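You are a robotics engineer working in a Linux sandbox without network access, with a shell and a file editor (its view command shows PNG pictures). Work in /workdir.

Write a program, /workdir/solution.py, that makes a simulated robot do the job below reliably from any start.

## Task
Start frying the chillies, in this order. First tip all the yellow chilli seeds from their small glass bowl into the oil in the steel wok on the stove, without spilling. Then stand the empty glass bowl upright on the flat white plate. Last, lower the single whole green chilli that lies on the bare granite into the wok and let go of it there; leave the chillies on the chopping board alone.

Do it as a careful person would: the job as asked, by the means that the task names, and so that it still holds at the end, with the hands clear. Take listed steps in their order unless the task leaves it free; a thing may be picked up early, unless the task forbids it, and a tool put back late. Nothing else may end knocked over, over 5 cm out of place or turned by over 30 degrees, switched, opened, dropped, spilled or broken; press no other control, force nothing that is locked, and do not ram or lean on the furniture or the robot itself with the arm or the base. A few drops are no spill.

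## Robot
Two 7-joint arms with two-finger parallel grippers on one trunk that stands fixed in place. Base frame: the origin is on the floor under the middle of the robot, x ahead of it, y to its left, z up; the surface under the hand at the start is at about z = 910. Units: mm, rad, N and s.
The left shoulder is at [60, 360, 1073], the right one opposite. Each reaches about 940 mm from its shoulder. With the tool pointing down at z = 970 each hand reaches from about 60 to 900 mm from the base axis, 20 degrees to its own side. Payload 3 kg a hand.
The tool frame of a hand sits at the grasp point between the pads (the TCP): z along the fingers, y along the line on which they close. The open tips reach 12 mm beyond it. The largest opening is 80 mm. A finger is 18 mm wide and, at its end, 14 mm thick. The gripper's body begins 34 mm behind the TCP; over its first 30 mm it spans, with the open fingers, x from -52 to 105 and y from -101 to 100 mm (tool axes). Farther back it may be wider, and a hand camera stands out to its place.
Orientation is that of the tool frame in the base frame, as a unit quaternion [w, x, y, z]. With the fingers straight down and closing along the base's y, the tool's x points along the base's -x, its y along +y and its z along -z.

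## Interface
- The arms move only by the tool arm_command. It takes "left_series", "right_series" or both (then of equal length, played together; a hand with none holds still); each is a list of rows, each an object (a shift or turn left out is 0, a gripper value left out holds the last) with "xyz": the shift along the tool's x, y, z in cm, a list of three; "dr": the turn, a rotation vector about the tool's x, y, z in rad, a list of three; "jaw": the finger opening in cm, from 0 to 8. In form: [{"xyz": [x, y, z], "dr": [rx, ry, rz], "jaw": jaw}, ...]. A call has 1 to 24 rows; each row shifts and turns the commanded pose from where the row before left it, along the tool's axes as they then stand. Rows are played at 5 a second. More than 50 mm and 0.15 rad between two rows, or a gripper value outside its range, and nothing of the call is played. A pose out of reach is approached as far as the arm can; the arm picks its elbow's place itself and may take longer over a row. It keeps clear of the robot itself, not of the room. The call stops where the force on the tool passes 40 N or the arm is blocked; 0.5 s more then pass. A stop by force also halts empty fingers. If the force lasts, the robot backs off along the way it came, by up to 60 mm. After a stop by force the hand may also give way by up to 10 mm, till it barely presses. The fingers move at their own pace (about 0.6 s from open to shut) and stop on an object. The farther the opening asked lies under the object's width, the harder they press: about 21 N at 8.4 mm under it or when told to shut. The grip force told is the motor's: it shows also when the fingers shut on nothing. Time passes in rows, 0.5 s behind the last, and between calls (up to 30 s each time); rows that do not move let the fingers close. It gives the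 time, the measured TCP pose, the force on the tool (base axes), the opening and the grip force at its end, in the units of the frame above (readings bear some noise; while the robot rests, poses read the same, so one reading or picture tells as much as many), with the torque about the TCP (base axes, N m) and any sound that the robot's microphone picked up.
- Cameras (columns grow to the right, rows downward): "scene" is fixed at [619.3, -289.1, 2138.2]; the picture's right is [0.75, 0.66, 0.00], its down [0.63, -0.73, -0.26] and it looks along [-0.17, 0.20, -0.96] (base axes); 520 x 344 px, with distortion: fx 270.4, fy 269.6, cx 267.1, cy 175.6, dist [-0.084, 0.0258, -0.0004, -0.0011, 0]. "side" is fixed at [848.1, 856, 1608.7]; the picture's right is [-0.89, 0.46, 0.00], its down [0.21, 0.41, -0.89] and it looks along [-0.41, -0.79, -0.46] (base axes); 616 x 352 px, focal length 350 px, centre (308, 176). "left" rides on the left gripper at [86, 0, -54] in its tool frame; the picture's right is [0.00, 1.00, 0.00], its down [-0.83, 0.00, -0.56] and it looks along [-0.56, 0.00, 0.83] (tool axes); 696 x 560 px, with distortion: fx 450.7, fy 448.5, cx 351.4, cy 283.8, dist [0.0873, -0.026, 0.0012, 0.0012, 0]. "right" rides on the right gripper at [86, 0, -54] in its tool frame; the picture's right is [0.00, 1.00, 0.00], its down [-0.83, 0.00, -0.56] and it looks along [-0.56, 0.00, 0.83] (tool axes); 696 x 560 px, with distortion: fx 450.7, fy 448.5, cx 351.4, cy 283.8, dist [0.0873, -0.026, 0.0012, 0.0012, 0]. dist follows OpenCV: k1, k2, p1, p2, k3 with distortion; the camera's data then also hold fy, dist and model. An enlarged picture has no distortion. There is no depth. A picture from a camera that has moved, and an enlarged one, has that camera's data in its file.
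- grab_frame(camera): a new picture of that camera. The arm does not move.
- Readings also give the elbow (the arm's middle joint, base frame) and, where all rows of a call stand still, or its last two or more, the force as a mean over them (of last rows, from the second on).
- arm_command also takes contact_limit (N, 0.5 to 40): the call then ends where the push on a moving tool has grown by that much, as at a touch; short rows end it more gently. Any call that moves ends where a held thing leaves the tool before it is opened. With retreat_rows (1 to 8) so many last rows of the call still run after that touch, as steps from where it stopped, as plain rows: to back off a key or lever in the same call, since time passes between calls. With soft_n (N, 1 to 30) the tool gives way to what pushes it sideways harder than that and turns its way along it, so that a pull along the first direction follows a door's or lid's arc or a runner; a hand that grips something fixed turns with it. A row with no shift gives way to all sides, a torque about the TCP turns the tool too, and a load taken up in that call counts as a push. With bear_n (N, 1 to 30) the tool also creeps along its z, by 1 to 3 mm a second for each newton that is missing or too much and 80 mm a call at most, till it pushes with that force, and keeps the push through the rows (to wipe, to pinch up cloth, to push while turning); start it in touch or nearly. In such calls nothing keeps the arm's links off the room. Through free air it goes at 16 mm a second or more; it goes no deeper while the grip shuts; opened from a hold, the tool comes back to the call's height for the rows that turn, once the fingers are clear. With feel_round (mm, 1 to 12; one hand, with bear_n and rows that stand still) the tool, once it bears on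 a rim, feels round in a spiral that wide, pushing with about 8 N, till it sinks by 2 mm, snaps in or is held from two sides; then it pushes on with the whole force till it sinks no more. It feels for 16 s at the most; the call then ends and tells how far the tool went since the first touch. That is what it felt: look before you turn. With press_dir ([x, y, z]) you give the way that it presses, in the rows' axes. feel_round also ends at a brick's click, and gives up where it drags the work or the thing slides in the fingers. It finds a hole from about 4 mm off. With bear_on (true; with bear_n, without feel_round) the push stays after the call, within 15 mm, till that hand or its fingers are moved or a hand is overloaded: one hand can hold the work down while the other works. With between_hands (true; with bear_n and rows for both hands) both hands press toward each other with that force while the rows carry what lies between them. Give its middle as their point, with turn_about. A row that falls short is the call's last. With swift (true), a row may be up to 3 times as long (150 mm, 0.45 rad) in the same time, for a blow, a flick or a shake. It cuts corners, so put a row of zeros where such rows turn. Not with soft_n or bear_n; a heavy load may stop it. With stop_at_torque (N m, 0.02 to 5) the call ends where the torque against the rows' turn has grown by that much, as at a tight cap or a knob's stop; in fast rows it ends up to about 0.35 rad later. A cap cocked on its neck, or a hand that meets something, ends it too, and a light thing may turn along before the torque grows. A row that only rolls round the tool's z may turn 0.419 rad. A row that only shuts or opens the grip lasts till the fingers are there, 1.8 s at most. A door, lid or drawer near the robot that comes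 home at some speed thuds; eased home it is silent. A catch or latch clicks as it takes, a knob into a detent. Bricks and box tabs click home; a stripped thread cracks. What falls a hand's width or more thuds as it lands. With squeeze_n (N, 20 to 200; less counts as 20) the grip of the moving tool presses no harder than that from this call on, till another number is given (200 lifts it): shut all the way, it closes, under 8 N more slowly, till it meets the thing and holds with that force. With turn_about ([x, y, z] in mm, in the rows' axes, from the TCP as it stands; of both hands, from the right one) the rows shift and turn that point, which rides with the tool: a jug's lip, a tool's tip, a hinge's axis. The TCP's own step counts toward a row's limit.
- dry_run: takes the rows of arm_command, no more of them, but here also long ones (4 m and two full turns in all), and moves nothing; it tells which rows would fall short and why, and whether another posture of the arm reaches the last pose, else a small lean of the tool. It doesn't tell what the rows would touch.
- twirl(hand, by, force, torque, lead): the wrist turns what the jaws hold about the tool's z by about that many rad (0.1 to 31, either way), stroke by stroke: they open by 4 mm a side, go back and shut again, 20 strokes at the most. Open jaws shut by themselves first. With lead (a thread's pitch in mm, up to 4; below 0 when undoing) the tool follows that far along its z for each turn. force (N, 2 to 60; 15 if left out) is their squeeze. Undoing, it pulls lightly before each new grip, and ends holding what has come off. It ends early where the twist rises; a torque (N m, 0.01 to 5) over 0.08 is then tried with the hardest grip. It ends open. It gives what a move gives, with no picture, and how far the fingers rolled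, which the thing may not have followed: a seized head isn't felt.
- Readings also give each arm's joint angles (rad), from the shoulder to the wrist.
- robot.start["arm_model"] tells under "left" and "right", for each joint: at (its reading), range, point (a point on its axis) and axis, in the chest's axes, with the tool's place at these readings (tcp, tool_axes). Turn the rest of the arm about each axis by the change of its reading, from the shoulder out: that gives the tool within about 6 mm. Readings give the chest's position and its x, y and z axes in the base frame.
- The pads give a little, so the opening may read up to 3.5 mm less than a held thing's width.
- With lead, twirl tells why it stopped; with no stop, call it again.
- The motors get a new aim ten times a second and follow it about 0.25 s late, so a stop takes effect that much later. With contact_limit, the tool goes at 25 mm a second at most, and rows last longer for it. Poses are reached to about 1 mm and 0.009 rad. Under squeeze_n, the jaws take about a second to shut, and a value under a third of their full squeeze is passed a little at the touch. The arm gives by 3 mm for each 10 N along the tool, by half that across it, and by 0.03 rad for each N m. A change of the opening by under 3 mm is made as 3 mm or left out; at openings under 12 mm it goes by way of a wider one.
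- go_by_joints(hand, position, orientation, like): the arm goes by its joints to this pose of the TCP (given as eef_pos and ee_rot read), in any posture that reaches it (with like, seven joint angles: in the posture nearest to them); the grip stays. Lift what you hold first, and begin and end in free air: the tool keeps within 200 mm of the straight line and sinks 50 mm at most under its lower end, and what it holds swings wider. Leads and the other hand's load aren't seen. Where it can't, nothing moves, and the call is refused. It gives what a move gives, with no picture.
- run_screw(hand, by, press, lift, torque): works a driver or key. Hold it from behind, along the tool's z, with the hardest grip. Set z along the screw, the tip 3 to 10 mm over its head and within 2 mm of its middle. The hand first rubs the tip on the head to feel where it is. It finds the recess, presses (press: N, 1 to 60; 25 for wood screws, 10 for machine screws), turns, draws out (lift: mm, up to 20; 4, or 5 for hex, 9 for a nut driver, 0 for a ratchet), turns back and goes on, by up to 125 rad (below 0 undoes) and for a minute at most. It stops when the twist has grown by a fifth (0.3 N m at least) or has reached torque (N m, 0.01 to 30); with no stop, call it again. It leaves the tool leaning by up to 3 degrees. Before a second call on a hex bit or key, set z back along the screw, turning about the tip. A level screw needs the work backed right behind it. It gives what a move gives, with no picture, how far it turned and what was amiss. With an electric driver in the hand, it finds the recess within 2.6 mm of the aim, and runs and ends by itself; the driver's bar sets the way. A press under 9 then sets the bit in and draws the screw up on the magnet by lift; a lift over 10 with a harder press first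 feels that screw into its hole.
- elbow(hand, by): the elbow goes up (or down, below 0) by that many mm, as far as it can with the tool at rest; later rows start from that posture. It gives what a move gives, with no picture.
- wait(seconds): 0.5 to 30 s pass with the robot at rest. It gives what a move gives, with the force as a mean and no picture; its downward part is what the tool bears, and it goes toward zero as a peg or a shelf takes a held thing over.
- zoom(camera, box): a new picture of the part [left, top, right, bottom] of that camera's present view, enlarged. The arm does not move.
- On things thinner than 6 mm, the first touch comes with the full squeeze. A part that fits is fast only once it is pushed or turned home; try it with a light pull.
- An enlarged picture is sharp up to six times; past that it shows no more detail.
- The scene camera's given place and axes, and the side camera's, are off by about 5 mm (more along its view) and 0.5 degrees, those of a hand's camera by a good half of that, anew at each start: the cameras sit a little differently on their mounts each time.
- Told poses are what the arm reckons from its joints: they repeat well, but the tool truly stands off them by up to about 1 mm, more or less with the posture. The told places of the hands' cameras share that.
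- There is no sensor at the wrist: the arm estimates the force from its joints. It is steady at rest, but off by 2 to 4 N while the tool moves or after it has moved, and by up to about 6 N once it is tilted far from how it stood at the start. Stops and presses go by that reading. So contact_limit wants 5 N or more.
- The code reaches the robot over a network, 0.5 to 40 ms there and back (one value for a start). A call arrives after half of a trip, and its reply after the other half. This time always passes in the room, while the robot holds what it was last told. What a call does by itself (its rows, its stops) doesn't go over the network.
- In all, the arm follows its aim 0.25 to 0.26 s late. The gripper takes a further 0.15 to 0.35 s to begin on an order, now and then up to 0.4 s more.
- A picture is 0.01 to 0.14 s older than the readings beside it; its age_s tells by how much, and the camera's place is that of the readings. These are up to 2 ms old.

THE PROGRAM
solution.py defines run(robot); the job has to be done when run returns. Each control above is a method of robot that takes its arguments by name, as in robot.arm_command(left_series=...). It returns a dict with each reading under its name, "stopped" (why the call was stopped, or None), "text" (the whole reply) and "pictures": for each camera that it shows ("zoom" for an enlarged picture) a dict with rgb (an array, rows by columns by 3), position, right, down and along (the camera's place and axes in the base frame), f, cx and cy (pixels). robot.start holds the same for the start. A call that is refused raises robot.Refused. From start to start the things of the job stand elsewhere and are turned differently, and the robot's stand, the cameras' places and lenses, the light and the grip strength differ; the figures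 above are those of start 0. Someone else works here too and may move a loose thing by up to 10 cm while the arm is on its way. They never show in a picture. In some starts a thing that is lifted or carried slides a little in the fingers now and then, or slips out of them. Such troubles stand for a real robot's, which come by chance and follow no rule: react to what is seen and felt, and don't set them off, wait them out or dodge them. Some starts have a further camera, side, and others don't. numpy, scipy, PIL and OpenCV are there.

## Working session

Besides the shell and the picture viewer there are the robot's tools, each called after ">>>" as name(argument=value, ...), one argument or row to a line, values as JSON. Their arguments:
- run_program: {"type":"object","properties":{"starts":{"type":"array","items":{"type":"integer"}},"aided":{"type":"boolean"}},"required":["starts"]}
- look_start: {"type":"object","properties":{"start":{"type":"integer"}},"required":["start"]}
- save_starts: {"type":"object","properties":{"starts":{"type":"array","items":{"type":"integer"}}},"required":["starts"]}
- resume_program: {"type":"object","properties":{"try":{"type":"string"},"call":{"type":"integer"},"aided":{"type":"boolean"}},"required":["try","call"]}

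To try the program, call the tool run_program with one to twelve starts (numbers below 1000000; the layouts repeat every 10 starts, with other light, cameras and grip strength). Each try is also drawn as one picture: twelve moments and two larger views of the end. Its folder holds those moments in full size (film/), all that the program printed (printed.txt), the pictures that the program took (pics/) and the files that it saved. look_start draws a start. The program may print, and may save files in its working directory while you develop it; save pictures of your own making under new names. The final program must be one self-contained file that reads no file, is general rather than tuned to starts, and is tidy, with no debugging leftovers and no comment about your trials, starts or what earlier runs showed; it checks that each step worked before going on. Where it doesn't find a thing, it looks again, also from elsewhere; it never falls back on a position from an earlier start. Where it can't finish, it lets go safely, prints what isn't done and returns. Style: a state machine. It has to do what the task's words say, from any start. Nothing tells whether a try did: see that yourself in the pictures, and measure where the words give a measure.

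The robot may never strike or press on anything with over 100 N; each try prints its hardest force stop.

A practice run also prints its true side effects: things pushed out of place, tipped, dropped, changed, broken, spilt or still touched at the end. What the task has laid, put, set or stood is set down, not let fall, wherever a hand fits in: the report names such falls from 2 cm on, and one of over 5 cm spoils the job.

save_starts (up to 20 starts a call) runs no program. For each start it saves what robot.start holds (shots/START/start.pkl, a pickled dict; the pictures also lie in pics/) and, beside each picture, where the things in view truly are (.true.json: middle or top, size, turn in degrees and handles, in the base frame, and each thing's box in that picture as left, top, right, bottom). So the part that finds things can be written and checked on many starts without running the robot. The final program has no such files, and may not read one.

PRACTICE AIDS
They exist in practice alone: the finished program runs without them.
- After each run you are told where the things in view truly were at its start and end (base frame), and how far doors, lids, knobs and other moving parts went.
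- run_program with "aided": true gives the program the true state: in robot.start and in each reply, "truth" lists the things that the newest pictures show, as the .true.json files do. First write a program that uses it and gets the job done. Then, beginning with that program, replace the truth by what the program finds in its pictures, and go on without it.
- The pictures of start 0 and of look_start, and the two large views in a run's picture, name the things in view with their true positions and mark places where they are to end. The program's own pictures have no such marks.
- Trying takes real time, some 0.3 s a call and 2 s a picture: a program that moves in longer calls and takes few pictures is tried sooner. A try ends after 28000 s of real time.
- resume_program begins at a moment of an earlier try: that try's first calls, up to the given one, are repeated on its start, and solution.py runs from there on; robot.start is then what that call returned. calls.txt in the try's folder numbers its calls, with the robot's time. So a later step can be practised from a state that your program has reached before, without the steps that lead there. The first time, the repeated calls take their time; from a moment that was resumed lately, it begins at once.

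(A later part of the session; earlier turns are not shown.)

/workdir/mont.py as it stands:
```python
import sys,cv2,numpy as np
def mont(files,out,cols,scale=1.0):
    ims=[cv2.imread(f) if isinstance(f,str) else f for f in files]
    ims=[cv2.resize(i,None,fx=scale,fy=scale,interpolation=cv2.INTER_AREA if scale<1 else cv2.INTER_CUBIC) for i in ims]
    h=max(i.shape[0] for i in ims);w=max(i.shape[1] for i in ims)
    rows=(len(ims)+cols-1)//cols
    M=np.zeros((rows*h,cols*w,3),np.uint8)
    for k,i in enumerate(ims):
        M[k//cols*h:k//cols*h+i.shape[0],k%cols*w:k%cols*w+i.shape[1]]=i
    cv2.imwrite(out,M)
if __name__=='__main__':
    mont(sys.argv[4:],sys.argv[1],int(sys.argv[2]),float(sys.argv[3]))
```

```bash
cd /workdir && cat src/c_map.py src/d_arm.py
```

```text
# ---------------------------------------------------------------- stereo

def fine_detail(view, middle, level, half):
    """The texture of the picture laid out on the counter at 1 mm a cell, and where it is seen."""
    colours, seen, points = view.flatten(middle, level, half, 1.0)
    image = shade(colours)
    return blur(image, 1.0) - blur(image, 5.0), seen, points


def match_granite(views, middle, level):
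    """For each two views, the pixels that show the same specks of the counter."""
    half, patch, search = 240, 15, 20
    span = patch + search
    flats = [fine_detail(view, middle, level, half) for view in views]
    usable = [ndimage.minimum_filter(seen, 2 * span + 1) for _, seen, _ in flats]
    places = list(itertools.product(range(span + 5, 2 * half - span, 32), repeat=2))
    matches = []
    for i, j in itertools.combinations(range(len(views)), 2):
        here, there = [], []
        for y, x in places:
            if not (usable[i][y, x] and usable[j][y, x]):
                continue
            scores = cv2.matchTemplate(flats[j][0][y - span:y + span + 1, x - span:x + span + 1],
                                       flats[i][0][y - patch:y + patch + 1, x - patch:x + patch + 1],
                                       cv2.TM_CCOEFF_NORMED)
            _, best, _, (u, v) = cv2.minMaxLoc(scores)
            rival = cv2.circle(scores.copy(), (u, v), 5, 0, -1).max()
            if best < 0.5 or rival > 0.7 * best or min(u, v) == 0 or max(u, v) == 2 * search:
                continue
            du, dv = ((a - b) / min(2 * (a + b - 2 * best), -1e-6) for a, b in
                      ((scores[v, u - 1], scores[v, u + 1]), (scores[v - 1, u], scores[v + 1, u])))
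            here.append(flats[i][2][y, x])
            there.append(here[-1] + [u + du - search, v + dv - search, 0])
        if here:
            matches.append((i, j, views[i].project(here), views[j].project(there)))
    return matches


def calibrate(pictures, middle, level):
    """Fit the camera's mount, the counter's height and a little slack in each pose to the granite's specks.

    Gives the corrected views, the mount and the height, or None if too little granite shows.
    """
    matches = match_granite([View(picture) for picture in pictures], middle, level)
    if sum(len(a) for _, _, a, _ in matches) < 60:
        return None
    mount_spread, pose_spread = np.repeat([3.0, 0.005], 3), np.repeat([0.6, 0.001], 3)

    def unpack(x):
        mount, slack = x[1:7] * mount_spread, x[7:].reshape(-1, 6) * pose_spread
        return [View(p, mount=mount + s) for p, s in zip(pictures, slack)], mount, level + 5 * x[0]

    def misfit(x, scale):
        views, _, z = unpack(x)
        errors = np.concatenate([(views[j].project(views[i].cast(a, z)) - b).ravel() for i, j, a, b in matches])
        return np.r_[scale * np.sign(errors) * np.sqrt(np.log1p((errors / scale) ** 2)), x]

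    x = np.zeros(7 + 6 * len(pictures))
    for scale in (8.0, 2.0, 0.7):
        x = least_squares(misfit, x, args=(scale,), max_nfev=15).x
    return unpack(x)


def first_surfaces(views, middle, level, half, cell):
    """Plane sweep: for each view, how high each of its rays first meets something (inf where unsure).

    A ray is indexed by the cell in which it would reach the counter.
    """
    flats = [[np.ascontiguousarray(image[::cell, ::cell], np.float32)
              for image in fine_detail(view, middle, level, half)[:2]] for view in views]
    eyes = [(view.eye[:2] - middle[:2] + half) / cell for view in views]
    heights = np.arange(-150.0, 240.0, 3.0)     # from below the counter, for what shows beyond its edge
    results = []
    for i, (image, seen) in enumerate(flats):
        power = cv2.blur(image * image, (7, 7)) + 1e-4
        scores = []
        for height in heights:
            shrink = [1 - height / (view.eye[2] - level) for view in views]
            likeness = []
            for j in set(range(len(views))) - {i}:
                shift = eyes[j] + (eyes[i] * (1 - shrink[i]) - eyes[j]) / shrink[j]
                warp = np.c_[np.eye(2) * shrink[i] / shrink[j], shift]
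                other, both = (cv2.warpAffine(a, warp, a.shape, flags=cv2.INTER_LINEAR | cv2.WARP_INVERSE_MAP)
                               for a in flats[j])
                norm = np.sqrt(power * (cv2.blur(other * other, (7, 7)) + 1e-4))
                likeness.append(cv2.blur(image * other, (7, 7)) / norm * (both > 0.99))
            scores.append(cv2.blur(np.sort(likeness, axis=0)[-3:].mean(0), (3, 3)))
        scores = np.array(scores)
        top, best = heights[scores.argmax(0)], scores.max(0)
        rival = np.where(heights[:, None, None] > top + 12, scores, 0).max(0)
        results.append(np.where((seen > 0) & (best > 0.55) & (best - rival > 0.1), top, np.inf))
    return results


def without_specks(solid):
    labels, _ = ndimage.label(solid, np.ones((3, 3, 3)))
    return solid & (np.bincount(labels.ravel())[labels] >= 12)


class Clutter:
    """What stands on the counter round a place, as a field of distances."""

    HALF, CELL, HEIGHT = 300.0, 5.0, 250.0

    def __init__(self, views, middle, level, ignore):
        """ignore(points) marks the space of the thing that is to be handled."""
        half, cell = 380, 2
        self.corner = np.array([middle[0] - self.HALF, middle[1] - self.HALF, level + 8])
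        shape = np.array([2 * self.HALF, 2 * self.HALF, self.HEIGHT]) // self.CELL + 1
        voxels = self.corner + self.CELL * np.moveaxis(np.indices(shape.astype(int)), 0, -1)
        height = voxels[..., 2] - level
        hits, passes = np.zeros(height.shape, int), np.zeros(height.shape, int)
        for view, top in zip(views, first_surfaces(views, middle, level, half, cell)):
            eye, rise = view.eye[:2], view.eye[2] - level
            feet = eye + (voxels[..., :2] - eye) / (1 - height / rise)[..., None]
            columns, rows = np.moveaxis(np.rint((feet - middle[:2] + half) / cell).astype(int) + 1, -1, 0)
            met = np.pad(top, 1, constant_values=np.inf)[rows.clip(0, len(top) + 1), columns.clip(0, len(top) + 1)]
            hits += (np.abs(height - met) < 5) & (met > 7)
            passes += height > met + 7
        own = ignore(voxels)
        surface = without_specks((hits >= 2) & (hits > passes) & ~own)
        # Space that no ray crossed counts as solid if it lies under or beside a surface.
        roof = ndimage.maximum_filter((surface * height).max(2), 11)
        roof[roof > 110] = np.inf
        likely = (surface | ((passes < 2) & (height <= roof[..., None]))) & ~own
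        certain = without_specks(surface & (hits >= 3))
        likely[0, 0, 0] = certain[0, 0, 0] = True
        self.likely, self.certain = (ndimage.distance_transform_edt(~solid) * self.CELL for solid in (likely, certain))

    def look_up(self, field, points):
        cells = np.moveaxis((points - self.corner) / self.CELL, -1, 0)
        beyond = np.maximum(points[..., 2] - self.corner[2] - self.HEIGHT, 0)
        return np.hypot(ndimage.map_coordinates(field, cells, order=1, mode="nearest"), beyond) \
            + 1e3 * (np.abs(points[..., :2] - self.corner[:2] - self.HALF).max(-1) > self.HALF)

    def distance(self, points):
        """How far these points are from anything that may be there."""
        return self.look_up(self.likely, points)

    def bold_distance(self, points):
        """The same, but the fingers may feel their way into space that is only doubtful."""
        return np.minimum(self.look_up(self.certain, points), self.distance(points) + 18)


class Wok:
    """The wok with its grips and the skimmer that lies in it."""

    def __init__(self, middle, level, skimmer, grips):
        self.foot, self.skimmer, self.grips = at_height(middle, level), skimmer, grips
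        out, up = np.indices((500, 500))
        body = (out <= WOK_PROFILE[0][-1]) & (up <= np.interp(out, *WOK_PROFILE))
        self.field = ndimage.distance_transform_edt(~body) - ndimage.distance_transform_edt(body)

    def point(self, out, angle, up):
        return self.foot + out * heading(angle) + up * UP

    def covers(self, points):
        """Which points lie in the wok or close round it, over the stove."""
        local = points - self.foot
        return (np.hypot(local[..., 0], local[..., 1]) < 235) & (local[..., 2] > 100)

    def distance(self, points):
        """How far these points are from the nearest steel."""
        local = points - self.foot
        cells = np.stack([np.hypot(local[..., 0], local[..., 1]), local[..., 2]])
        pan = ndimage.map_coordinates(self.field, cells, order=1, mode="nearest")
        folded = np.abs(local @ turn(UP, self.grips))
        grips = np.linalg.norm(folded - np.clip(folded, *WOK_GRIP_BOX), axis=-1)
        foot, tip = (self.point(out, self.skimmer, up) for out, up in (SKIMMER_FOOT, SKIMMER_TIP))
        share = np.clip((points - foot) @ (tip - foot) / np.sum((tip - foot) ** 2), 0, 1)
        handle = np.linalg.norm(points - foot - share[..., None] * (tip - foot), axis=-1) - 12
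        out, radius, up = SKIMMER_DISC
        local = points - self.point(out, self.skimmer, up)
        over = local[..., 2] - 0.17 * local @ heading(self.skimmer)
        beside = np.hypot(local[..., 0], local[..., 1]) - radius
        disc = np.hypot(np.maximum(beside, 0), np.maximum(over, 0))
        return np.min([pan, grips, handle, disc], axis=0)


# ---------------------------------------------------------------- the arm's shape and reach

def hand_balls(jaw):
    """Balls (x, y, z, radius in the tool frame) that cover the hand, its camera and the wrist."""
    balls = [(0, y, z, 21) for y in range(-80, 81, 20) for z in (-55, -88)]
    balls += [(x, y, -40, 7) for x in (-14, 14) for y in (-95, -75, -55, -30, 0, 30, 55, 75, 95)]
    balls += [(x, y, z, 7) for x in (-14, 14) for y in (-95, 95) for z in (-58, -76, -100)]
    balls += [(-44, y, z, 10) for y in (-9, 9) for z in (-52, -72)]
    balls += [(95, 0, -65, 21), (55, 0, -85, 9), (0, 64, -130, 26), (0, -92, -112, 12), (0, -65, -120, 10)]
    balls += [(0, 0, z, 46) for z in (-130, -160, -190, -220, -250)]
    for side in (-1, 1):
        balls += [(0, side * (jaw / 2 + 7), 3, 9), (0, side * (jaw / 2 + 17), -22, 11)]
    return np.array(balls, float)


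def bowl_balls(grip):
    """Balls that cover the held bowl."""
    ring = heading(np.arange(0.0, 360.0, 30.0))
    centres = grip.middle + np.vstack([32 * ring - 3 * UP, 20 * ring - 31 * UP]) @ grip.axes.T
    return np.c_[centres, np.full(len(centres), 6.0)]


def chilli_balls(grip, chilli):
    """Balls that cover the held chilli."""
    centres = grip.middle + np.linspace(*chilli.ends, 9)[:, None] * grip.axes[:, 0]
    return np.c_[centres, CHILLI_RADIUS * np.array([0.4, 1, 1, 1, 1, 1, 0.9, 0.7, 0.4])]


def clearance(poses, balls, *fields):
    """For each pose, how far these balls of the tool frame stay from the nearest thing in the fields."""
    places, axes = (np.array(part) for part in zip(*poses))
    centres = places[:, None] + balls[:, :3] @ axes.transpose(0, 2, 1)
    return np.min([(field(centres) - balls[:, 3]).min(1) for field in fields], axis=0)


def sweep(start, goal, step=30.0, long_way=False):
    """Poses from start (left out) to goal: a straight line, a turn about the vertical and a swing."""
    (p0, r0), (p1, r1) = start, goal
    _, _, z, w = Rotation.from_matrix(r1 @ r0.T).as_quat()
    twist = wrap(np.degrees(2 * np.arctan2(z, w)))
    swing = Rotation.from_matrix(turn(UP, -twist) @ r1 @ r0.T).as_rotvec()
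    if long_way:
        twist -= np.copysign(360, twist)
    amount = np.radians(abs(twist)) + np.linalg.norm(swing)
    count = int(max(np.linalg.norm(p1 - p0) / step, amount / min(0.14, step / 250))) + 1
    return [(p0 + s * (p1 - p0), turn(UP, s * twist) @ Rotation.from_rotvec(s * swing).as_matrix() @ r0)
            for s in np.arange(1, count + 1) / count]


def through(poses, step=30.0):
    """The sweeps from the first of these poses through all the others."""
    return [pose for a, b in zip(poses, poses[1:]) for pose in sweep(a, b, step)]


class Chain:
    """The kinematics of one arm, from the robot's own model of its joints."""

    def __init__(self, start, hand):
        model = start["arm_model"][hand]
        chest, frame = np.array(start["chest position"], float), np.array(start["chest axes"], float)
        self.zero = np.array(model["at"])
        self.low, self.high = np.array(model["range"]).T
        self.points = np.array(model["point"]) @ frame + chest
        self.axes = unit(np.array(model["axis"]) @ frame)
        self.tcp = np.array(model["tcp"]) @ frame + chest
        self.tool = Rotation.from_matrix((np.array(model["tool_axes"]) @ frame).T).as_matrix()
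        self.shoulder = self.points[0]
        self.soft_low, self.soft_high = self.low + 0.12, self.high - 0.12
        self.soft_low[3], self.soft_high[3] = 0.62, self.high[3] - 0.06    # the elbow: neither straight nor folded
        hand = (self.tcp - self.points[5]) @ self.tool
        self.hand_length, self.wrist_offset = hand[2], np.hypot(hand[0], hand[1])
        stretched = self.forward(np.r_[self.zero[:3], self.soft_low[3], self.zero[4:]])[2][5]
        self.stretch = np.linalg.norm(stretched - self.shoulder)

    def forward(self, joints):
        """The TCP's place and axes, and each joint's point and axis."""
        turns = Rotation.from_rotvec(self.axes * (joints - self.zero)[:, None]).as_matrix()
        turned, shift = np.eye(3), np.zeros(3)
        points, axes = np.empty((7, 3)), np.empty((7, 3))
        for i in range(7):
            points[i], axes[i] = turned @ self.points[i] + shift, turned @ self.axes[i]
            turned = turned @ turns[i]
            shift = points[i] - turned @ self.points[i]
        return turned @ self.tcp + shift, turned @ self.tool, points, axes

    def jacobian(self, joints):
        """The TCP's pose, and how the joints shift it (in m) and turn it (weighted)."""
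        place, tool, points, axes = self.forward(joints)
        return place, tool, np.vstack([np.cross(axes, place - points).T / 1000, 0.3 * axes.T])

    def solve(self, joints, pose):
        """The nearest posture that reaches a nearby pose, or None."""
        for _ in range(10):
            place, tool, jacobian = self.jacobian(joints)
            error = np.r_[(pose[0] - place) / 1000, 0.3 * Rotation.from_matrix(pose[1] @ tool.T).as_rotvec()]
            if np.abs(error).max() < 6e-4:
                return joints
            step = jacobian.T @ np.linalg.solve(jacobian @ jacobian.T + 1e-5 * np.eye(6), error)
            joints = joints + step * min(1, 0.3 / np.abs(step).max())
        return None

    def postures(self, pose):
        """Postures for a pose, with the elbow up or swung to either side, each with a cost for its strain."""
        joints = np.array(EASY_POSTURE)
        place, _, _, axes = self.forward(joints)
        joints[0] += axes[0, 2] * np.radians(wrap(bearing(pose[0] - self.shoulder) - bearing(place - self.shoulder)))
        _, tool, _, axes = self.forward(joints)
        joints[6] += np.sign(axes[6, 2]) * np.radians(wrap(yaw_of(pose[1]) - yaw_of(tool)))
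        for step in sweep(self.forward(joints)[:2], pose, 60.0):
            joints = self.solve(joints, step)
            if joints is None:
                return
        middle = (self.low + self.high) / 2
        for side, swings in ((1, (0, 1, 2, 3)), (-1, (1, 2, 3))):
            swung, drift = joints, side * np.linalg.svd(self.jacobian(joints)[2])[2][-1]
            for swing in swings:
                free = np.linalg.svd(self.jacobian(swung)[2])[2][-1]
                drift = free * np.sign(free @ drift)
                swung = self.solve(swung + 0.45 * drift * (swing > 0), pose)
                if swung is None:
                    break
                posture = middle + wrap(swung - middle, 2 * np.pi)
                if np.all(posture > self.soft_low) and np.all(posture < self.soft_high):
                    margins = np.minimum(posture - self.low, self.high - posture)
                    yield 1.5 * swing + 40 * np.maximum(0.35 - margins, 0).sum(), posture

    def forearm_room(self, joints, *fields):
        """How far the forearm, and the wrist with the housing on its side, stay from the things in the fields."""
        _, _, points, axes = self.forward(joints)
        elbow, wrist = points[3], points[4]
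        centres = wrist + np.outer([0, 0, 0.3, 0.6], elbow - wrist) - np.outer([0, 80, 30, 30], axes[5])
        return min([(field(centres) - [60, 52, 75, 75]).min() for field in fields], default=np.inf)

    def follow(self, joints, poses, *fields):
        """The posture after following the poses, or None if a joint nears its end or the forearm a thing."""
        low, high = np.minimum(self.soft_low, joints - 0.02), np.maximum(self.soft_high, joints + 0.02)
        for pose in poses:
            solved = self.solve(joints, pose)
            if solved is None or np.any(solved < low) or np.any(solved > high) \
                    or np.abs(solved - joints).max() > 0.5 or self.forearm_room(solved, *fields) < LEAST_ROOM:
                return None
            joints = solved
        return joints

    def routes(self, joints, start, goal, *fields):
        """The sweeps to the goal, either way round, that the arm can follow, each with the posture after it."""
        for long_way in (False, True):
            poses = sweep(start, goal, 40.0, long_way)
            after = self.follow(joints, poses, *fields)
            if after is not None:
                yield poses, after

    def out_of_reach(self, pose):
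        """A quick test that rules out poses for which the arm is plainly too short."""
        place, axes = pose
        flange = place - self.hand_length * axes[:, 2]
        ray = flange - self.shoulder
        along = ray @ axes[:, 2]
        return np.hypot(along, np.sqrt(ray @ ray - along ** 2) - self.wrist_offset) > self.stretch

    def within(self, place, reach):
        """The place, drawn toward the shoulder's axis until it is no farther from it than reach."""
        away = at_height(place - self.shoulder, 0)
        return place - away * max(0.0, 1 - reach / np.linalg.norm(away))
```

```bash
cd /workdir && cat src/e_plan.py src/f_move.py
```

```text
# ---------------------------------------------------------------- plans

@dataclass
class Grip:
    """How a thing lies in the hand: its middle, and the axes it had on the counter, in the tool frame."""
    middle: np.ndarray
    axes: np.ndarray

    @staticmethod
    def at(pose, middle, yaw):
        place, axes = pose
        return Grip(axes.T @ (middle - place), axes.T @ turn(UP, yaw))

    def pose(self, middle, axes):
        """The tool's pose that puts the thing there."""
        tool = axes @ self.axes.T
        return middle - tool @ self.middle, tool


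@dataclass
class Way:
    """A way down: its corners from the top, and the posture in which the arm is to begin it."""
    corners: list
    posture: np.ndarray
    merit: float


def chilli_grip_height(lean):
    """The TCP's height at which the fingertips just clear the counter."""
    return 2.5 + 12 * np.cos(np.radians(lean)) + 9 * abs(np.sin(np.radians(lean)))


def best_ways(chain, candidates, fields, accept):
    """The best few of these (merit, room, corners) that the arm can follow, each in its best posture."""
    ways = []
    for merit, room, corners in sorted(candidates, key=lambda item: -item[0]):
        to_beat = ways[2].merit if len(ways) > 2 else -np.inf
        if merit < to_beat:
            break
        if any(map(chain.out_of_reach, corners)):
            continue
        rated = [(merit - strain - max(0, room - chain.forearm_room(posture, *fields)), posture)
                 for strain, posture in chain.postures(corners[-1])]
        for total, posture in sorted(rated, key=lambda item: -item[0]):
            top = chain.follow(posture, through(corners[-1:] + corners[::-1]), *fields) if total > to_beat else None
            bottom = None if top is None else chain.follow(top, through(corners, 15.0), *fields)
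            if bottom is not None and np.abs(bottom - posture).max() < 0.25 and accept(Way(corners, top, total)):
                ways = sorted([*ways, Way(corners, top, total)], key=lambda way: -way.merit)
                break
    return ways


def plan_approach(chain, options, balls, fields, level, accept):
    """Clear ways down to one of these (cost, pose) at the counter; the last stretch is vertical."""
    drifts = [np.zeros(3), *(out * heading(angle) for out in (50.0, 100.0) for angle in np.arange(0.0, 360.0, 45.0))]
    candidates = []
    for (cost, (place, axes)), room in zip(options, clearance([pose for _, pose in options], balls, *fields)):
        if room < LEAST_ROOM or chain.out_of_reach((place, axes)):
            continue
        hover, rated = place + HOVER * UP, []
        for drift in drifts:
            aside = hover + drift + 80 * UP
            corners = [chain.within(at_height(aside, level + CARRY), CARRY_REACH), aside, hover, place]
            line = np.concatenate([np.linspace(a, b, n) for a, b, n in zip(corners, corners[1:], (14, 8, 4))])
            room = min(clearance([(point, axes) for point in line], balls, *fields).min(), AMPLE_ROOM)
            if room > LEAST_ROOM and not chain.out_of_reach((aside, axes)):
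                farther = max(apart(aside, chain.shoulder) - 700, 0)
                merit = room - cost - 0.02 * np.linalg.norm(drift) - 0.05 * farther
                rated.append((merit, room, [(corner, axes) for corner in corners]))
        candidates += sorted(rated, key=lambda item: -item[0])[:2]
    return best_ways(chain, candidates, fields, accept)


def lowest_heights(poses, low, high, fits):
    """For each pose, the least rise between low and high at which fits(raised poses) holds."""
    places, axes = (np.array(part) for part in zip(*poses))
    low, high = np.full(len(poses), low), np.full(len(poses), high)
    for _ in range(7):
        height = (low + high) / 2
        free = fits(list(zip(places + height[:, None] * UP, axes)))
        low, high = np.where(free, low, height), np.where(free, height, high)
    return high


def plan_pour(chain, joints, start, grip, wok):
    """The route to the wok, and the poses that tip the bowl about its lip, low over the open oil; or None."""
    balls = np.vstack([hand_balls(2 * BOWL_EDGES[0]), bowl_balls(grip)])
    home = bearing(chain.shoulder - wok.foot)
    from_skimmer = wrap(home - wok.skimmer)
    target = wok.point(50, wok.skimmer + np.copysign(np.clip(abs(from_skimmer) - 25, 55, 100), from_skimmer), 0)

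    def tipped(lip, direction, tilt):
        axes = turn(UP, direction) @ turn([0, 1, 0], tilt)
        return grip.pose(lip - BOWL_EDGES[0] * axes[:, 0], axes)

    options = []
    for direction in home + np.arange(-30.0, 61.0, 10.0):
        tilts = np.arange(45.0, POUR_TILT + 1, 2.0)
        poses = [tipped(target - 12 * heading(direction), direction, tilt) for tilt in tilts]
        heights = lowest_heights(poses, WOK_RIM + 15, WOK_RIM + 150,
                                 lambda raised: clearance(raised, balls, wok.distance) > POUR_ROOM)
        pour = [(place + height * UP, axes) for (place, axes), height in zip(poses, np.maximum.accumulate(heights))]
        cost = heights[tilts > 80].mean() + 0.3 * abs(direction - home - 20)
        options += [(cost + 2 * late, direction, pour[late:]) for late in (0, 5, 10)]
    for _, direction, pour in sorted(options, key=lambda item: item[0]):
        gate = tipped(chain.within(wok.point(200, home, CARRY), CARRY_REACH), direction, 0)
        edge = tipped(wok.point(130, home, WOK_RIM + 75), direction, SAFE_TILT)
        entry = through([gate, edge, pour[0]], 15.0)
        if any(map(chain.out_of_reach, entry)) or clearance(entry + pour, balls, wok.distance).min() < POUR_ROOM - 3:
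            continue
        for route, there in chain.routes(joints, start, gate, wok.distance):
            if chain.follow(there, entry + pour[2::3] + pour[-1:], wok.distance) is not None:
                return route, [gate] + entry + pour[1:]
    return None


def plan_release(chain, grip, chilli, wok):
    """Clear ways into the wok that bring the held chilli as low as the hand fits."""
    hand, body = hand_balls(CHILLI_JAWS.release), chilli_balls(grip, chilli)
    bottom, disc = WOK_PROFILE[1][0], wok.point(SKIMMER_DISC[0], wok.skimmer, 0)

    def fits(poses):
        return (clearance(poses, hand, wok.distance) > RELEASE_ROOM) & (clearance(poses, body, wok.distance) > 1)

    candidates, dice = [], np.random.default_rng(0)
    for yaw in np.arange(0.0, 360.0, 15.0):
        best = np.zeros(4)      # the chilli's shift from the wok's middle, its pitch and its roll
        for spread in (1.0, 0.5, 0.25, 0.12):
            tries = np.vstack([best, best + spread * dice.normal(0, [30, 30, 14, 7], (120, 4))])
            middles = wok.foot + tries[:, :2] @ np.eye(2, 3)
            lies = turn(UP, yaw) @ Rotation.from_euler("YX", tries[:, 2:], degrees=True).as_matrix()
            poses = [grip.pose(middle, lie) for middle, lie in zip(middles, lies)]
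            heights = lowest_heights(poses, bottom, WOK_RIM + 40, fits)
            poses = [(place + height * UP, axes) for (place, axes), height in zip(poses, heights)]
            cost = heights + np.abs(tries[:, 2:]) @ [0.15, 0.2] \
                + 0.15 * np.maximum(SKIMMER_DISC[1] - np.linalg.norm(middles - disc, axis=1), 0) \
                + 1e3 * np.array([chain.out_of_reach(pose) for pose in poses])
            i = cost.argmin()
            best = tries[i]
        place, axes = poses[i]
        for inward in (0.0, 0.2, 0.4) if heights[i] < bottom + HIGHEST_RELEASE else ():
            clear = place + 90 * (UP + inward * unit(at_height(chain.shoulder - place, 0)))
            gate = chain.within(at_height(clear, wok.foot[2] + CARRY), CARRY_REACH)
            corners = [(corner, axes) for corner in (gate, clear, place)]
            down = through(corners, 15.0)
            if clearance(down, hand, wok.distance).min() > RELEASE_ROOM - 1 and clearance(down, body, wok.distance).min() > 0:
                candidates.append((-cost[i] - 3 * inward, AMPLE_ROOM, corners))
    return best_ways(chain, candidates, [wok.distance], lambda way: True)


# ---------------------------------------------------------------- moving

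class Trouble(Exception):
    """A step has not worked."""


def rows_between(poses):
    """The rows of arm_command that lead from the first of these poses through the others."""
    return [{"xyz": (axes.T @ (goal - place) / 10).tolist(),
             "dr": Rotation.from_matrix(axes.T @ goal_axes).as_rotvec().tolist()}
            for (place, axes), (goal, goal_axes) in zip(poses, poses[1:])]


class Arm:
    """One arm with its gripper and its camera."""

    def __init__(self, robot, hand):
        self.robot, self.hand = robot, hand
        self.chain, self.reading = Chain(robot.start, hand), robot.start
        camera, (place, axes) = View(robot.start["pictures"][hand]), self.pose
        self.camera = Grip(axes.T @ (camera.eye - place), axes.T @ camera.axes)
        self.mount = np.zeros(6)    # the camera's error, once it has been measured
        self.way_in = []            # the poses by which the hand has come down among things

    @property
    def pose(self):
        rotation = Rotation.from_quat(np.roll(self.reading[f"{self.hand}_ee_rot"], -1))
        return np.array(self.reading[f"{self.hand}_eef_pos"], float), rotation.as_matrix()

    @property
    def joints(self):
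        return np.array(self.reading[f"{self.hand}_joint angles"], float)

    @property
    def width(self):
        return self.reading[f"{self.hand}_gripper_width"]

    @property
    def holding(self):
        return self.reading[f"{self.hand}_gripper_force"] > 1.5 and self.width > 5

    def send(self, rows, **options):
        self.reading = self.robot.arm_command(**{f"{self.hand}_series": rows}, **options)
        return self.reading["stopped"]

    def set_jaw(self, opening, **options):
        self.send([{"jaw": opening / 10}], **options)

    def wait(self, seconds):
        self.reading = self.robot.wait(seconds=seconds)

    def play(self, poses, **options):
        """Pass through these poses, a row for each, as far as the arm gets. Gives why it was stopped, or None."""
        for first in range(0, len(poses), 22):
            joining = sweep(self.pose, poses[first], 45.0)
            if len(joining) > 3:
                break
            stopped = self.send(rows_between([self.pose, *joining, *poses[first + 1:first + 22]]), **options)
            if stopped:
                return stopped
        return None

    def confirm(self, goal, stopped):
        place, axes = self.pose
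        if stopped or np.linalg.norm(goal[0] - place) > 8 or angle_between(axes, goal[1]) > 5:
            raise Trouble(stopped or "the arm fell short")

    def move(self, poses, **options):
        """Pass through these poses, and make sure of the last."""
        self.confirm(poses[-1], self.play(poses, **options))

    def go(self, *corners, step=30.0, **options):
        self.move(through([self.pose, *corners], step), **options)

    def go_by_joints(self, pose, posture):
        """Go to a pose in free air, into this posture. Gives False if the robot finds no way there."""
        try:
            self.reading = self.robot.go_by_joints(
                hand=self.hand, position=pose[0].tolist(), like=posture.tolist(),
                orientation=np.roll(Rotation.from_matrix(pose[1]).as_quat(), 1).tolist())
        except self.robot.Refused:
            return False
        self.confirm(pose, self.reading["stopped"])
        return True

    def go_over(self, ways):
        """Go to the top of the first of these ways that the robot itself finds within reach, and give that way."""
        for way in ways:
            place, axes = self.pose
            rise = self.chain.within(at_height(place, way.corners[0][0][2] + 70), CARRY_REACH)
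            if place[2] < rise[2]:
                stopped = self.play(sweep(self.pose, (rise, axes), 40.0))
                if stopped:
                    raise Trouble(stopped)
            if not self.go_by_joints(way.corners[0], way.posture):
                continue
            reply = self.robot.dry_run(**{f"{self.hand}_series": rows_between([self.pose, *way.corners[1:]])})
            if not any("fall short" in key for key in reply):
                self.way_in = through(way.corners[:1] + way.corners, 15.0)
                return way
        raise Trouble("there is no clear way down")

    def back_out(self):
        """Return the way the hand came."""
        if self.way_in:
            place, axes = self.pose
            nearest = np.argmin([np.linalg.norm(p - place) + 3 * angle_between(r, axes) for p, r in self.way_in])
            self.move(self.way_in[max(nearest - 1, 0)::-1])
            self.way_in = []

    def look(self):
        return View(self.robot.grab_frame(camera=self.hand)["pictures"][self.hand], mount=self.mount)

    def look_from(self, eye, target, yaw, *fields, raised=0.0):
        """A picture of the target from the eye, or from as near to it as the arm gets; None if it can't.

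        The target shows that many degrees over the picture's middle, where a held thing doesn't hide it.
        """
        away = at_height(eye - self.chain.shoulder, 0)
        for back, twist in itertools.product((0, 40, 80, 140, 200, 280), (0, -25, 25, -60, 60)):
            there = eye - away + unit(away) * max(np.linalg.norm(away) - back, NEAREST_EYE)
            there[0] = max(there[0], AHEAD_OF_TRUNK)
            along = unit(target - there)
            down = unit(np.cross(along, heading(yaw + twist + 90)))
            pose = self.camera.pose(there, np.c_[np.cross(down, along), down, along] @ turn([1, 0, 0], -raised))
            if self.chain.out_of_reach(pose) or (fields and clearance([pose], hand_balls(BOWL_JAWS.open), *fields)[0] < 60):
                continue
            strain, posture = min(self.chain.postures(pose), key=lambda item: item[0], default=(np.inf, None))
            if strain < MOST_STRAIN and self.go_by_joints(pose, posture):
                return self.look()
        return None
```

```bash
cd /workdir && cat src/g_job.py; cat build.sh; cat devwrap.py
```

```text
# ---------------------------------------------------------------- the job

class State(enum.Enum):
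    FIND_WOK = enum.auto()
    FIND_PLATE = enum.auto()
    MEASURE_WOK = enum.auto()
    FIND_BOWL = enum.auto()
    TAKE_BOWL = enum.auto()
    POUR = enum.auto()
    STAND_BOWL = enum.auto()
    CHECK_BOWL = enum.auto()
    FIND_CHILLI = enum.auto()
    TAKE_CHILLI = enum.auto()
    LOWER_CHILLI = enum.auto()
    CHECK_CHILLI = enum.auto()
    RECOVER = enum.auto()
    PUT_BACK = enum.auto()
    GIVE_UP = enum.auto()
    DONE = enum.auto()


SEEDS, BOWL, CHILLI = "tip the seeds into the wok", "stand the bowl on the plate", "lower the chilli into the wok"


class Job:
    """The state machine: each state is the method of that name, and gives the next state."""

    def __init__(self, robot):
        self.robot = robot
        self.arm, self.watcher = Arm(robot, "left"), Arm(robot, "right")
        self.to_do = [SEEDS, BOWL, CHILLI]
        self.level = NOMINAL_LEVEL
        self.wok = self.wok_as_watched = None
        self.wok_measured = False
        self.plate = self.plate_clutter = None
        self.bowl = self.chilli = self.clutter = None
        self.last_seen = None               # where the thing to be taken next was last known to be
        self.grip = self.taken_by = None    # how the held thing lies in the hand, and the way down to its old place

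    def run(self):
        state, visits = State.FIND_WOK, collections.Counter()
        while state is not State.DONE:
            visits[state] += 1
            if visits[state] > (MOST_RECOVERIES if state is State.RECOVER else MOST_VISITS):
                state = State.GIVE_UP
            try:
                state = getattr(self, state.name.lower())()
            except (Trouble, self.robot.Refused, ValueError, cv2.error) as trouble:
                print(f"{state.name}: {trouble}")
                state = State.DONE if state is State.GIVE_UP else State.RECOVER
        print("Not done: " + "; ".join(self.to_do) + "." if self.to_do else "All done.")

    def next_state(self):
        """The state that goes on from what is known, held and done."""
        if self.wok is None:
            return State.FIND_WOK
        if BOWL not in self.to_do:
            if self.grip is not None:
                return State.LOWER_CHILLI
            return State.FIND_CHILLI if self.taken_by is None else State.CHECK_CHILLI
        if self.plate is None:
            return State.FIND_PLATE
        if not self.wok_measured:
            return State.MEASURE_WOK
        if self.grip is None:
            return State.FIND_BOWL
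        return State.POUR if SEEDS in self.to_do else State.STAND_BOWL

    # ------------------------------------------------------------ looking

    def fixed_views(self):
        for camera in ("scene", "side"):
            if camera in self.robot.start["pictures"]:
                yield View(self.robot.grab_frame(camera=camera)["pictures"][camera], on_hand=False)

    def views_over(self, *places):
        for place in places:
            target = at_height(place, self.level)
            out = bearing(target - self.arm.chain.shoulder)
            view = self.arm.look_from(target - 120 * heading(out) + 480 * UP, target, out - 10, self.wok.distance,
                                      raised=0.0 if self.grip is None else 16.0)
            if view is not None:
                yield view

    def plate_views(self):
        """Pictures that show the plate, from one side after another; each brings its place up to date."""
        for view in self.views_over(*self.plate + np.array(PLATE_EYES)):
            middle = find_plate(view, self.level, self.plate)
            if middle is not None:
                self.plate = middle
                yield view

    def search_views(self, last_seen):
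        """Pictures in which to seek a thing, from one place after another for as long as more are wanted."""
        if last_seen is not None:
            yield from self.views_over(last_seen)
        yield from self.fixed_views()
        yield from self.views_over(*SEARCH_PLACES)

    def survey(self, place):
        """Pictures of a place from all round, with the camera and the counter's height fitted to them."""
        target = at_height(place, self.level)
        out = bearing(target - self.arm.chain.shoulder)
        views = [self.arm.look_from(target + radius * heading(out + angle) + SURVEY_HEIGHT * UP, target, out + yaw,
                                    self.wok.distance) for angle, radius, yaw in SURVEY]
        pictures = [view.picture for view in views if view is not None]
        fit = calibrate(pictures, target, self.level) if len(pictures) >= 4 else None
        if fit is None:
            return []
        views, self.arm.mount, self.level = fit
        return views

    def map_round(self, views, middle, own):
        """What stands round a thing, leaving out the thing itself and the wok, whose shape is known."""
        return Clutter(views, middle, self.level, lambda points: own(points) | self.wok.covers(points))

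    def wok_has_moved(self):
        """Compare the right camera's picture of the wok with its first one, and follow a shift."""
        view = self.watcher.look()
        seen = find_wok(view, self.level, self.wok_as_watched)
        if seen is None:
            sightings = (find_wok(other, self.level, self.wok.foot) for other in self.fixed_views())
            if any(middle is not None and apart(middle, self.wok.foot) < 25 for middle in sightings):
                return False
            self.wok, self.wok_measured = None, self.grip is not None
            raise Trouble("the wok is not where it was")
        if apart(seen, self.wok_as_watched) < 5:
            return False
        handles = find_handles(view, seen, self.level) or (self.wok.skimmer, self.wok.grips)
        self.wok, self.wok_as_watched = Wok(self.wok.foot + seen - self.wok_as_watched, self.level, *handles), seen
        return True

    def wok_view(self):
        middle = self.wok.point(0, 0, WOK_RIM)
        out = bearing(middle - self.arm.chain.shoulder)
        return self.arm.look_from(middle - 150 * heading(out) + 330 * UP, middle, out - 150, self.wok.distance)

    # ------------------------------------------------------------ handling

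    @property
    def jaws(self):
        """The grip for the thing whose turn it is."""
        return BOWL_JAWS if BOWL in self.to_do else CHILLI_JAWS

    @property
    def held_well(self):
        return self.arm.holding and self.jaws.widths[0] < self.arm.width < self.jaws.widths[1]

    def check_hold(self):
        if not self.held_well:
            raise Trouble("the fingers have no good hold")

    def ways_down(self, options, clutter, accept=lambda way: True):
        """Clear ways to one of these (cost, pose); if there is none, ways past what is certainly there."""
        hand = hand_balls(self.jaws.open)
        for field in (clutter.distance, clutter.bold_distance):
            ways = plan_approach(self.arm.chain, options, hand, [field, self.wok.distance], self.level, accept)
            if ways:
                break
        return ways

    def come_down(self, ways):
        """Follow one of these ways to its last corner but one, feeling for things in the way, and give that way."""
        way = self.arm.go_over(ways)
        self.arm.go(*way.corners[1:-1], contact_limit=BUMP)
        return way

    def take(self, way, shift, middle, yaw):
        """From the hover, corrected by shift, grip the thing and lift it."""
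        arm = self.arm
        way.corners[-2:] = [(place + at_height(shift, 0), axes) for place, axes in way.corners[-2:]]
        arm.way_in = through(way.corners[:1] + way.corners, 15.0)
        arm.go(*way.corners[-2:], contact_limit=TOUCH)
        arm.set_jaw(self.jaws.shut, squeeze_n=self.jaws.squeeze)
        self.check_hold()
        self.grip, self.taken_by = Grip.at(arm.pose, middle, yaw), way
        arm.back_out()
        self.check_hold()

    def set_down(self, pose, deeper, highest):
        """Lower the held thing till it touches, at most deeper under the pose, and let go if it is low enough."""
        arm = self.arm
        arm.play(sweep(arm.pose, (pose[0] - deeper * UP, pose[1]), 8.0), contact_limit=TOUCH)
        if not arm.holding or arm.pose[0][2] > pose[0][2] + highest:
            raise Trouble("the thing was not brought all the way down")
        arm.set_jaw(self.jaws.release)
        self.grip, self.last_seen = None, arm.pose[0]
        arm.back_out()

    # ------------------------------------------------------------ states

    def find_wok(self):
        watcher = self.watcher
        watcher.go((PARK, tool_axes(20)), step=40.0)
        for view in itertools.chain(self.fixed_views(), [watcher.look()]):
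            guess = find_wok(view, self.level)
            for eye in () if guess is None else WOK_EYES:
                close = watcher.look_from(guess + eye, guess, bearing(-np.array(eye)))
                middle = None if close is None else find_wok(close, self.level, guess)
                handles = None if middle is None else find_handles(close, middle, self.level)
                post = None if handles is None else watcher.look_from(middle + WATCH_POST, middle, bearing(-WATCH_POST))
                self.wok_as_watched = None if post is None else find_wok(post, self.level, middle)
                if self.wok_as_watched is not None:
                    self.wok = Wok(middle, self.level, *handles)
                    return self.next_state()
        raise Trouble("the wok is not to be seen")

    def find_plate(self):
        for view in self.search_views(None):
            guess = find_plate(view, self.level)
            views = [] if guess is None else self.survey(guess)
            middle = agreed([find_plate(view, self.level, guess) for view in views])
            if middle is not None:
                self.plate_clutter = self.map_round(views, middle, cylinder(middle, PLATE_RADIUS + 15, 14))
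                self.plate = middle
                return self.next_state()
        raise Trouble("the plate is not to be seen")

    def measure_wok(self):
        """Place the wok more exactly with the left camera, now that its error is known."""
        view = self.wok_view()
        middle = None if view is None else find_wok(view, self.level, self.wok.foot)
        if middle is None or apart(middle, self.wok.foot) > 15:
            middle = self.wok.foot
        self.wok, self.wok_measured = Wok(middle, self.level, self.wok.skimmer, self.wok.grips), True
        return self.next_state()

    def find_bowl(self):
        ruled_out = []
        for view in self.search_views(self.last_seen):
            guesses = find_seeds(view, self.level)[:2] if SEEDS in self.to_do else []
            if self.last_seen is not None and view.on_hand:
                guesses.append(find_bowl(view, self.level, self.last_seen, 200.0))
            for guess in guesses:
                if guess is None or apart(guess, self.wok.foot) < 170 or any(apart(guess, p) < 25 for p in ruled_out):
                    continue
                views = self.survey(guess)
                floor = self.level + PLATE_FLOOR * (apart(guess, self.plate) < 70)
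                self.bowl = agreed([find_bowl(view, floor, guess, 45.0) for view in views])
                if self.bowl is not None:
                    self.last_seen = self.bowl
                    self.clutter = self.map_round(views, self.bowl, cylinder(self.bowl, 52, 21))
                    return State.TAKE_BOWL
                ruled_out.append(guess)
        raise Trouble("no upright bowl is to be seen")

    def take_bowl(self):
        arm, chain = self.arm, self.arm.chain

        def lets_pour(way):
            grip = Grip.at(way.corners[-1], self.bowl, yaw_of(way.corners[-1][1]))
            return SEEDS not in self.to_do or plan_pour(chain, way.posture, way.corners[0], grip, self.wok) is not None

        options = [(0.7 * abs(lean - 20), (self.bowl - BOWL_DEPTH * UP, tool_axes(yaw, lean)))
                   for yaw in np.arange(0.0, 360.0, 10.0) for lean in np.arange(0.0, 31.0, 5.0)]
        arm.set_jaw(BOWL_JAWS.open)
        way = self.come_down(self.ways_down(options, self.clutter, lets_pour))
        seen = find_bowl(arm.look(), self.bowl[2] - BOWL_RIM, self.bowl, 20.0)
        if seen is None or apart(seen, self.bowl) > 6:
            raise Trouble("the bowl has moved")
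        self.take(way, seen - self.bowl, seen, yaw_of(way.corners[-1][1]))
        return self.next_state()

    def pour(self):
        arm = self.arm
        plan = plan_pour(arm.chain, arm.joints, arm.pose, self.grip, self.wok)
        if plan is None:
            raise Trouble("there is no way to pour")
        route, poses = plan
        arm.go(*route, step=25.0)
        self.check_hold()
        if self.wok_has_moved():
            return State.POUR
        before = seeds_in_hand(arm.look())
        arm.way_in = poses
        arm.move(poses)
        arm.wait(1.5)
        arm.back_out()
        self.check_hold()
        if seeds_in_hand(arm.look()) > max(350, 0.04 * before):
            raise Trouble("there are still seeds in the bowl")
        if area_in_wok(self.watcher.look(), self.wok, yellow) < 100:
            print("The bowl is empty, but no seeds show in the wok.")
        self.to_do.remove(SEEDS)
        return State.STAND_BOWL

    def stand_bowl(self):
        arm = self.arm
        if next(self.plate_views(), None) is None:
            raise Trouble("the plate is not to be seen")
        rim = at_height(self.plate, self.level + PLATE_FLOOR + BOWL_RIM)
        options = [(0.0, self.grip.pose(rim, turn(UP, yaw))) for yaw in np.arange(0.0, 360.0, 15.0)]
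        _, aside, hover, stand = arm.go_over(self.ways_down(options, self.plate_clutter)).corners
        arm.go(aside, contact_limit=BUMP)
        view = arm.look()
        if len(around(view, self.plate, [PLATE_RADIUS])) > 25:
            seen = find_plate(view, self.level, self.plate)
            if seen is None or apart(seen, self.plate) > 15:
                raise Trouble("the plate has moved")
        arm.go(hover, contact_limit=BUMP)
        self.set_down(stand, 10.0, 16.0)
        return State.CHECK_BOWL

    def check_bowl(self):
        for view in self.plate_views():
            if find_bowl(view, self.level + PLATE_FLOOR, self.plate, 45.0) is not None:
                self.to_do.remove(BOWL)
                self.last_seen = self.taken_by = None
                return State.FIND_CHILLI
        raise Trouble("the bowl does not stand on the plate")

    def find_chilli(self):
        for view in self.search_views(self.last_seen):
            guess = find_chilli(view, self.level)
            if guess is None and self.last_seen is not None:
                guess = find_chilli(view, self.level, self.last_seen, on_granite=False)
            if guess is None or apart(guess.middle, self.wok.foot) < 170:
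                continue
            views = self.survey(guess.middle)
            found = [chilli for view in views if (chilli := find_chilli(view, self.level, guess.middle, False))]
            middle = agreed([chilli.middle for chilli in found])
            if middle is not None:
                self.chilli = min(found, key=lambda chilli: apart(chilli.middle, middle))
                self.last_seen, self.clutter = middle, self.map_round(views, middle, self.chilli.covers)
                return State.TAKE_CHILLI
        raise Trouble("the chilli is not to be seen")

    def take_chilli(self):
        arm, chilli = self.arm, self.chilli
        options = [(0.3 * abs(lean + 12) + 0.4 * abs(skew),
                    (at_height(chilli.middle, self.level + chilli_grip_height(lean)),
                     tool_axes(chilli.direction + flip + skew, lean)))
                   for flip in (0, 180) for skew in (-15, 0, 15) for lean in (-25, -18, -12, -5, 0, 10, 18)]
        arm.set_jaw(CHILLI_JAWS.open)
        way = self.come_down(self.ways_down(options, self.clutter))
        view = arm.look()
        seen = find_chilli(view, self.level, chilli.middle, False) or (chilli if chilli.shows_in(view) else None)
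        if seen is None or apart(seen.middle, chilli.middle) > 10 or abs(wrap(seen.direction - chilli.direction, 180)) > 12:
            raise Trouble("the chilli has moved")
        yaw = yaw_of(way.corners[-1][1])
        self.take(way, seen.middle - chilli.middle, seen.middle, yaw + 180 * (abs(wrap(yaw - chilli.direction)) > 90))
        return State.LOWER_CHILLI

    def lower_chilli(self):
        arm = self.arm
        _, clear, low = arm.go_over(plan_release(arm.chain, self.grip, self.chilli, self.wok)).corners
        self.check_hold()
        if self.wok_has_moved():
            arm.back_out()
            return State.LOWER_CHILLI
        arm.go(clear, contact_limit=BUMP)
        self.set_down(low, 0.0, 15.0)
        return State.CHECK_CHILLI

    def check_chilli(self):
        for look in (self.watcher.look, self.wok_view):
            view = look()
            if view is not None and area_in_wok(view, self.wok, green) > 250:
                self.to_do.remove(CHILLI)
                return State.DONE
        self.taken_by = None
        raise Trouble("the chilli is not in the wok")

    def recover(self):
        """Find out whether the thing is still held, open the fingers if it isn't, and get clear."""
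        arm = self.arm
        arm.wait(1.0)
        if self.grip is not None and not arm.holding:
            print("The thing has been dropped" + (", and seeds may have been spilt." if SEEDS in self.to_do else "."))
            self.grip, self.last_seen = None, arm.pose[0]
        if self.grip is None:
            arm.set_jaw(self.jaws.release)
        arm.back_out()
        return self.next_state() if self.grip is None or self.held_well else State.PUT_BACK

    def put_back(self):
        """Set what is held down where it was taken from; the bowl is kept level on the way."""
        arm = self.arm
        for route, _ in arm.chain.routes(arm.joints, arm.pose, self.taken_by.corners[0], self.wok.distance):
            arm.go(*route, step=25.0)
            break
        self.set_down(self.come_down([self.taken_by]).corners[-1], 3.0, 25.0)
        return self.next_state()

    def give_up(self):
        self.recover()
        if self.grip is not None:
            self.put_back()
        return State.DONE


def run(robot):
    Job(robot).run()
#!/bin/bash
cd /workdir; cat src/[a-g]_*.py > solution.py
[ "$1" = dev ] && cat devwrap.py >> solution.py
python3 -m pyflakes solution.py 2>/dev/null; python3 -c "import solution" && wc -l solution.py


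# ======== development wrapper ========
import pickle, time
_run = run
class _Spy:
    def __init__(s, robot):
        s.r=robot; s.start=robot.start; s.Refused=robot.Refused; s.n=0; s.log=open('log.txt','w'); s.last=robot.start
    def __getattr__(s, name):
        f=getattr(s.r,name)
        def call(**kw):
            import inspect
            where='/'.join(f'{x.function}' for x in inspect.stack()[1:7][::-1] if x.function not in ('run','send','play','<module>'))
            try: r=f(**kw)
            except s.Refused as e: s.log.write(f'REFUSED {where} {e}\n'); raise
            s.n+=1
            T=[(t['name'][:12],t['centre'],t.get('yaw'),t.get('tilt')) for t in r.get('truth',[]) if t['name'] in('chilli seed bowl','chilli','serving plate','steel kadai','steel skimmer')] if name in('grab_frame','zoom') else ''
            h='right' if 'right_series' in kw else 'left'
            o={k:(len(v) if k.endswith("series") else np.round(v,2).tolist() if k=="like" else v) for k,v in kw.items() if k not in("position","orientation")}
            h=kw.get("hand",h)
            if name in('grab_frame','zoom'):
                cam=kw['camera']; pic=dict(r['pictures'][cam if name=='grab_frame' else 'zoom']); pic['truth']=r.get('truth'); pic['where']=where
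                pic['read']={k:v for k,v in s.last.items() if k not in('pictures','text','arm_model','truth')}
                pickle.dump(pic,open(f'{s.n:03d}_{cam}.pkl','wb'))
                s.log.write(f"{s.n} {where} PIC {cam} {T}\n")
            else:
                s.last=r
                s.log.write(f"{s.n} t={r.get('t')} {where} {o} p={r.get(h+'_eef_pos')} F={r.get(h+'_contact_force')} w={r.get(h+'_gripper_width')}/{r.get(h+'_gripper_force')} q={np.round(r.get(h+'_joint angles',[]),2).tolist()} {('STOP '+r['stopped']) if r.get('stopped') else ''} {' '.join(l for l in r.get('text','').splitlines() if 'sound' in l or 'hear' in l or 'short' in l)}\n")
            s.log.flush()
            return r
        return call
def run(robot):
    spy=_Spy(robot)
    try: _run(spy)
    except Exception:
        import traceback; print(traceback.format_exc()[-700:]); spy.log.write(traceback.format_exc())
```

```bash
cd /workdir && cat lib.py t6.py ed.py; ls runs | head -80; ls shots | head -30
```

```text
import pickle,time,sys,glob,os
from mont import mont
exec(''.join(open(f).read() for f in sorted(glob.glob('/workdir/src/[a-g]_*.py'))))
np.set_printoptions(precision=2,suppress=True,linewidth=200)
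def L(f): return pickle.load(open(f,'rb'))
def pics(run,where='',cam=''):
    out=[]
    for f in sorted(glob.glob(f'/workdir/runs/{run}/[0-9][0-9][0-9]_*{cam}.pkl')):
        p=L(f)
        if where in p['where']: p['file']=f; out.append(p)
    return out
def T(p): return {t['name']:t for t in p['truth']}
def bgr(a): return np.ascontiguousarray(np.clip(a,0,255).astype('u1')[...,::-1])
def site(run):
    f=f'/workdir/v/site_{run}.pkl'
    P=pics(run,'find_bowl/survey')[:6]; t=T(P[0]); b=np.array(t['chilli seed bowl']['centre'])
    if not os.path.exists(f):
        V,m,z=calibrate(P,b,910.); bowl=agreed([find_bowl(v,z,b,40.) for v in V])
        w=np.array([T(p)['steel kadai']['centre'] for p in pics(run,'find_wok') if 'steel kadai' in T(p)][0]); own=cylinder(bowl,52,21)
        pickle.dump((Clutter(V,bowl,z,lambda P: own(P)|((np.linalg.norm(P[...,:2]-w[:2],axis=-1)<235)&(P[...,2]>z+100))).__dict__,bowl,z,m),open(f,'wb'))
    d,bowl,z,m=L(f); C=Clutter.__new__(Clutter); C.__dict__=d
    w=[T(p)['steel kadai']['centre'] for p in pics(run,'find_wok') if 'steel kadai' in T(p)][0]
    r=P[-1]['read']; pose=(np.array(r['left_eef_pos']),Rotation.from_quat(np.roll(r['left_ee_rot'],-1)).as_matrix())
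    return C,bowl,z,Wok(np.array(w),z,219.,91.),np.array(r['left_joint angles']),pose
CH=Chain(L('/workdir/shots/0/start.pkl'),'left')
def inhand(run):
    for p in pics(run,cam='left'):
        r=p['read']; w=r.get('left_gripper_width'); 
        if r.get('left_gripper_force',0)<10 or not p.get('truth'): continue
        t=T(p).get('chilli seed bowl' if w>40 else 'chilli')
        if t is None: continue
        R=Rotation.from_quat(np.roll(r['left_ee_rot'],-1)).as_matrix()
        yield p['where'][:7],(R.T@(np.array(t['centre'])-r['left_eef_pos'])).round().astype(int).tolist(),t['tilt'],w
from lib import *
rows=[]
for run in sorted(os.listdir('runs')):
    if run[:3] not in('009','010','015'): continue
    P=pics(run,'find_bowl'); o=[]
    for p in P[:3]:
        t=T(p)
        if 'chilli seed bowl' not in t: continue
        v=View(p,on_hand='left' in p['file']); c=np.array(t['chilli seed bowl']['centre'])
        col,seen,pts=v.flatten(c,924,50,2.); a=4*(blur((yellow(col)&seen).astype('f4'),3.)>0.35).sum(); o.append(int(a))
    col=v.flatten(c,924,50,.5)[0]; core=np.median(col[85:115,85:115].reshape(-1,3),0)+6
    pl=[p for p in pics(run,'pour/look','left')]; held=seeds_in_hand(View(pl[0]))
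    rows.append((min(o),run,o,held,(core/core[1]).round(2),core[1],col,pl[0]['rgb']))
rows.sort(key=lambda r:r[0])
for r in rows[:8]+rows[-2:]: print(*r[1:6])
print(np.array([r[4] for r in rows]).min(0),np.array([r[4] for r in rows]).max(0))
cv2.imwrite('v/a.png',np.vstack([np.hstack([bgr(r[6]) for r in rows[:7]]),np.hstack([cv2.resize(bgr(r[7][260:,170:530]),(201,168)) for r in rows[:7]])]))
def sub(f, old, new):
    p=f'/workdir/src/{f}.py'; s=open(p).read()
    assert s.count(old)==1, (f, s.count(old), old[:60])
    open(p,'w').write(s.replace(old,new))
def between(f, a, b, new):
    p=f'/workdir/src/{f}.py'; s=open(p).read()
    i=s.index(a); j=s.index(b,i) if b else len(s)
    open(p,'w').write(s[:i]+new+s[j:])
002_start0
003_start2
004_start0
005_start3
005_start4
005_start8
005_start9
006_start0
006_start3
007_start1
007_start2
007_start3
007_start4
007_start5
007_start6
007_start7
007_start8
007_start9
008_start1
008_start2
008_start3
008_start6
008_start7
008_start9
009_start10
009_start2
009_start3
009_start6
009_start7
009_start9
010_start11
010_start12
010_start13
010_start14
010_start15
010_start17
010_start18
010_start20
011_start11
012_start11
013_start11
014_start11
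014_start13
014_start15
014_start18
015_start21
015_start22
015_start23
015_start24
015_start25
015_start26
015_start27
015_start28
015_start29
015_start30
0
1
10
11
12
13
14
15
16
17
18
19
2
3
4
5
6
7
8
9
```

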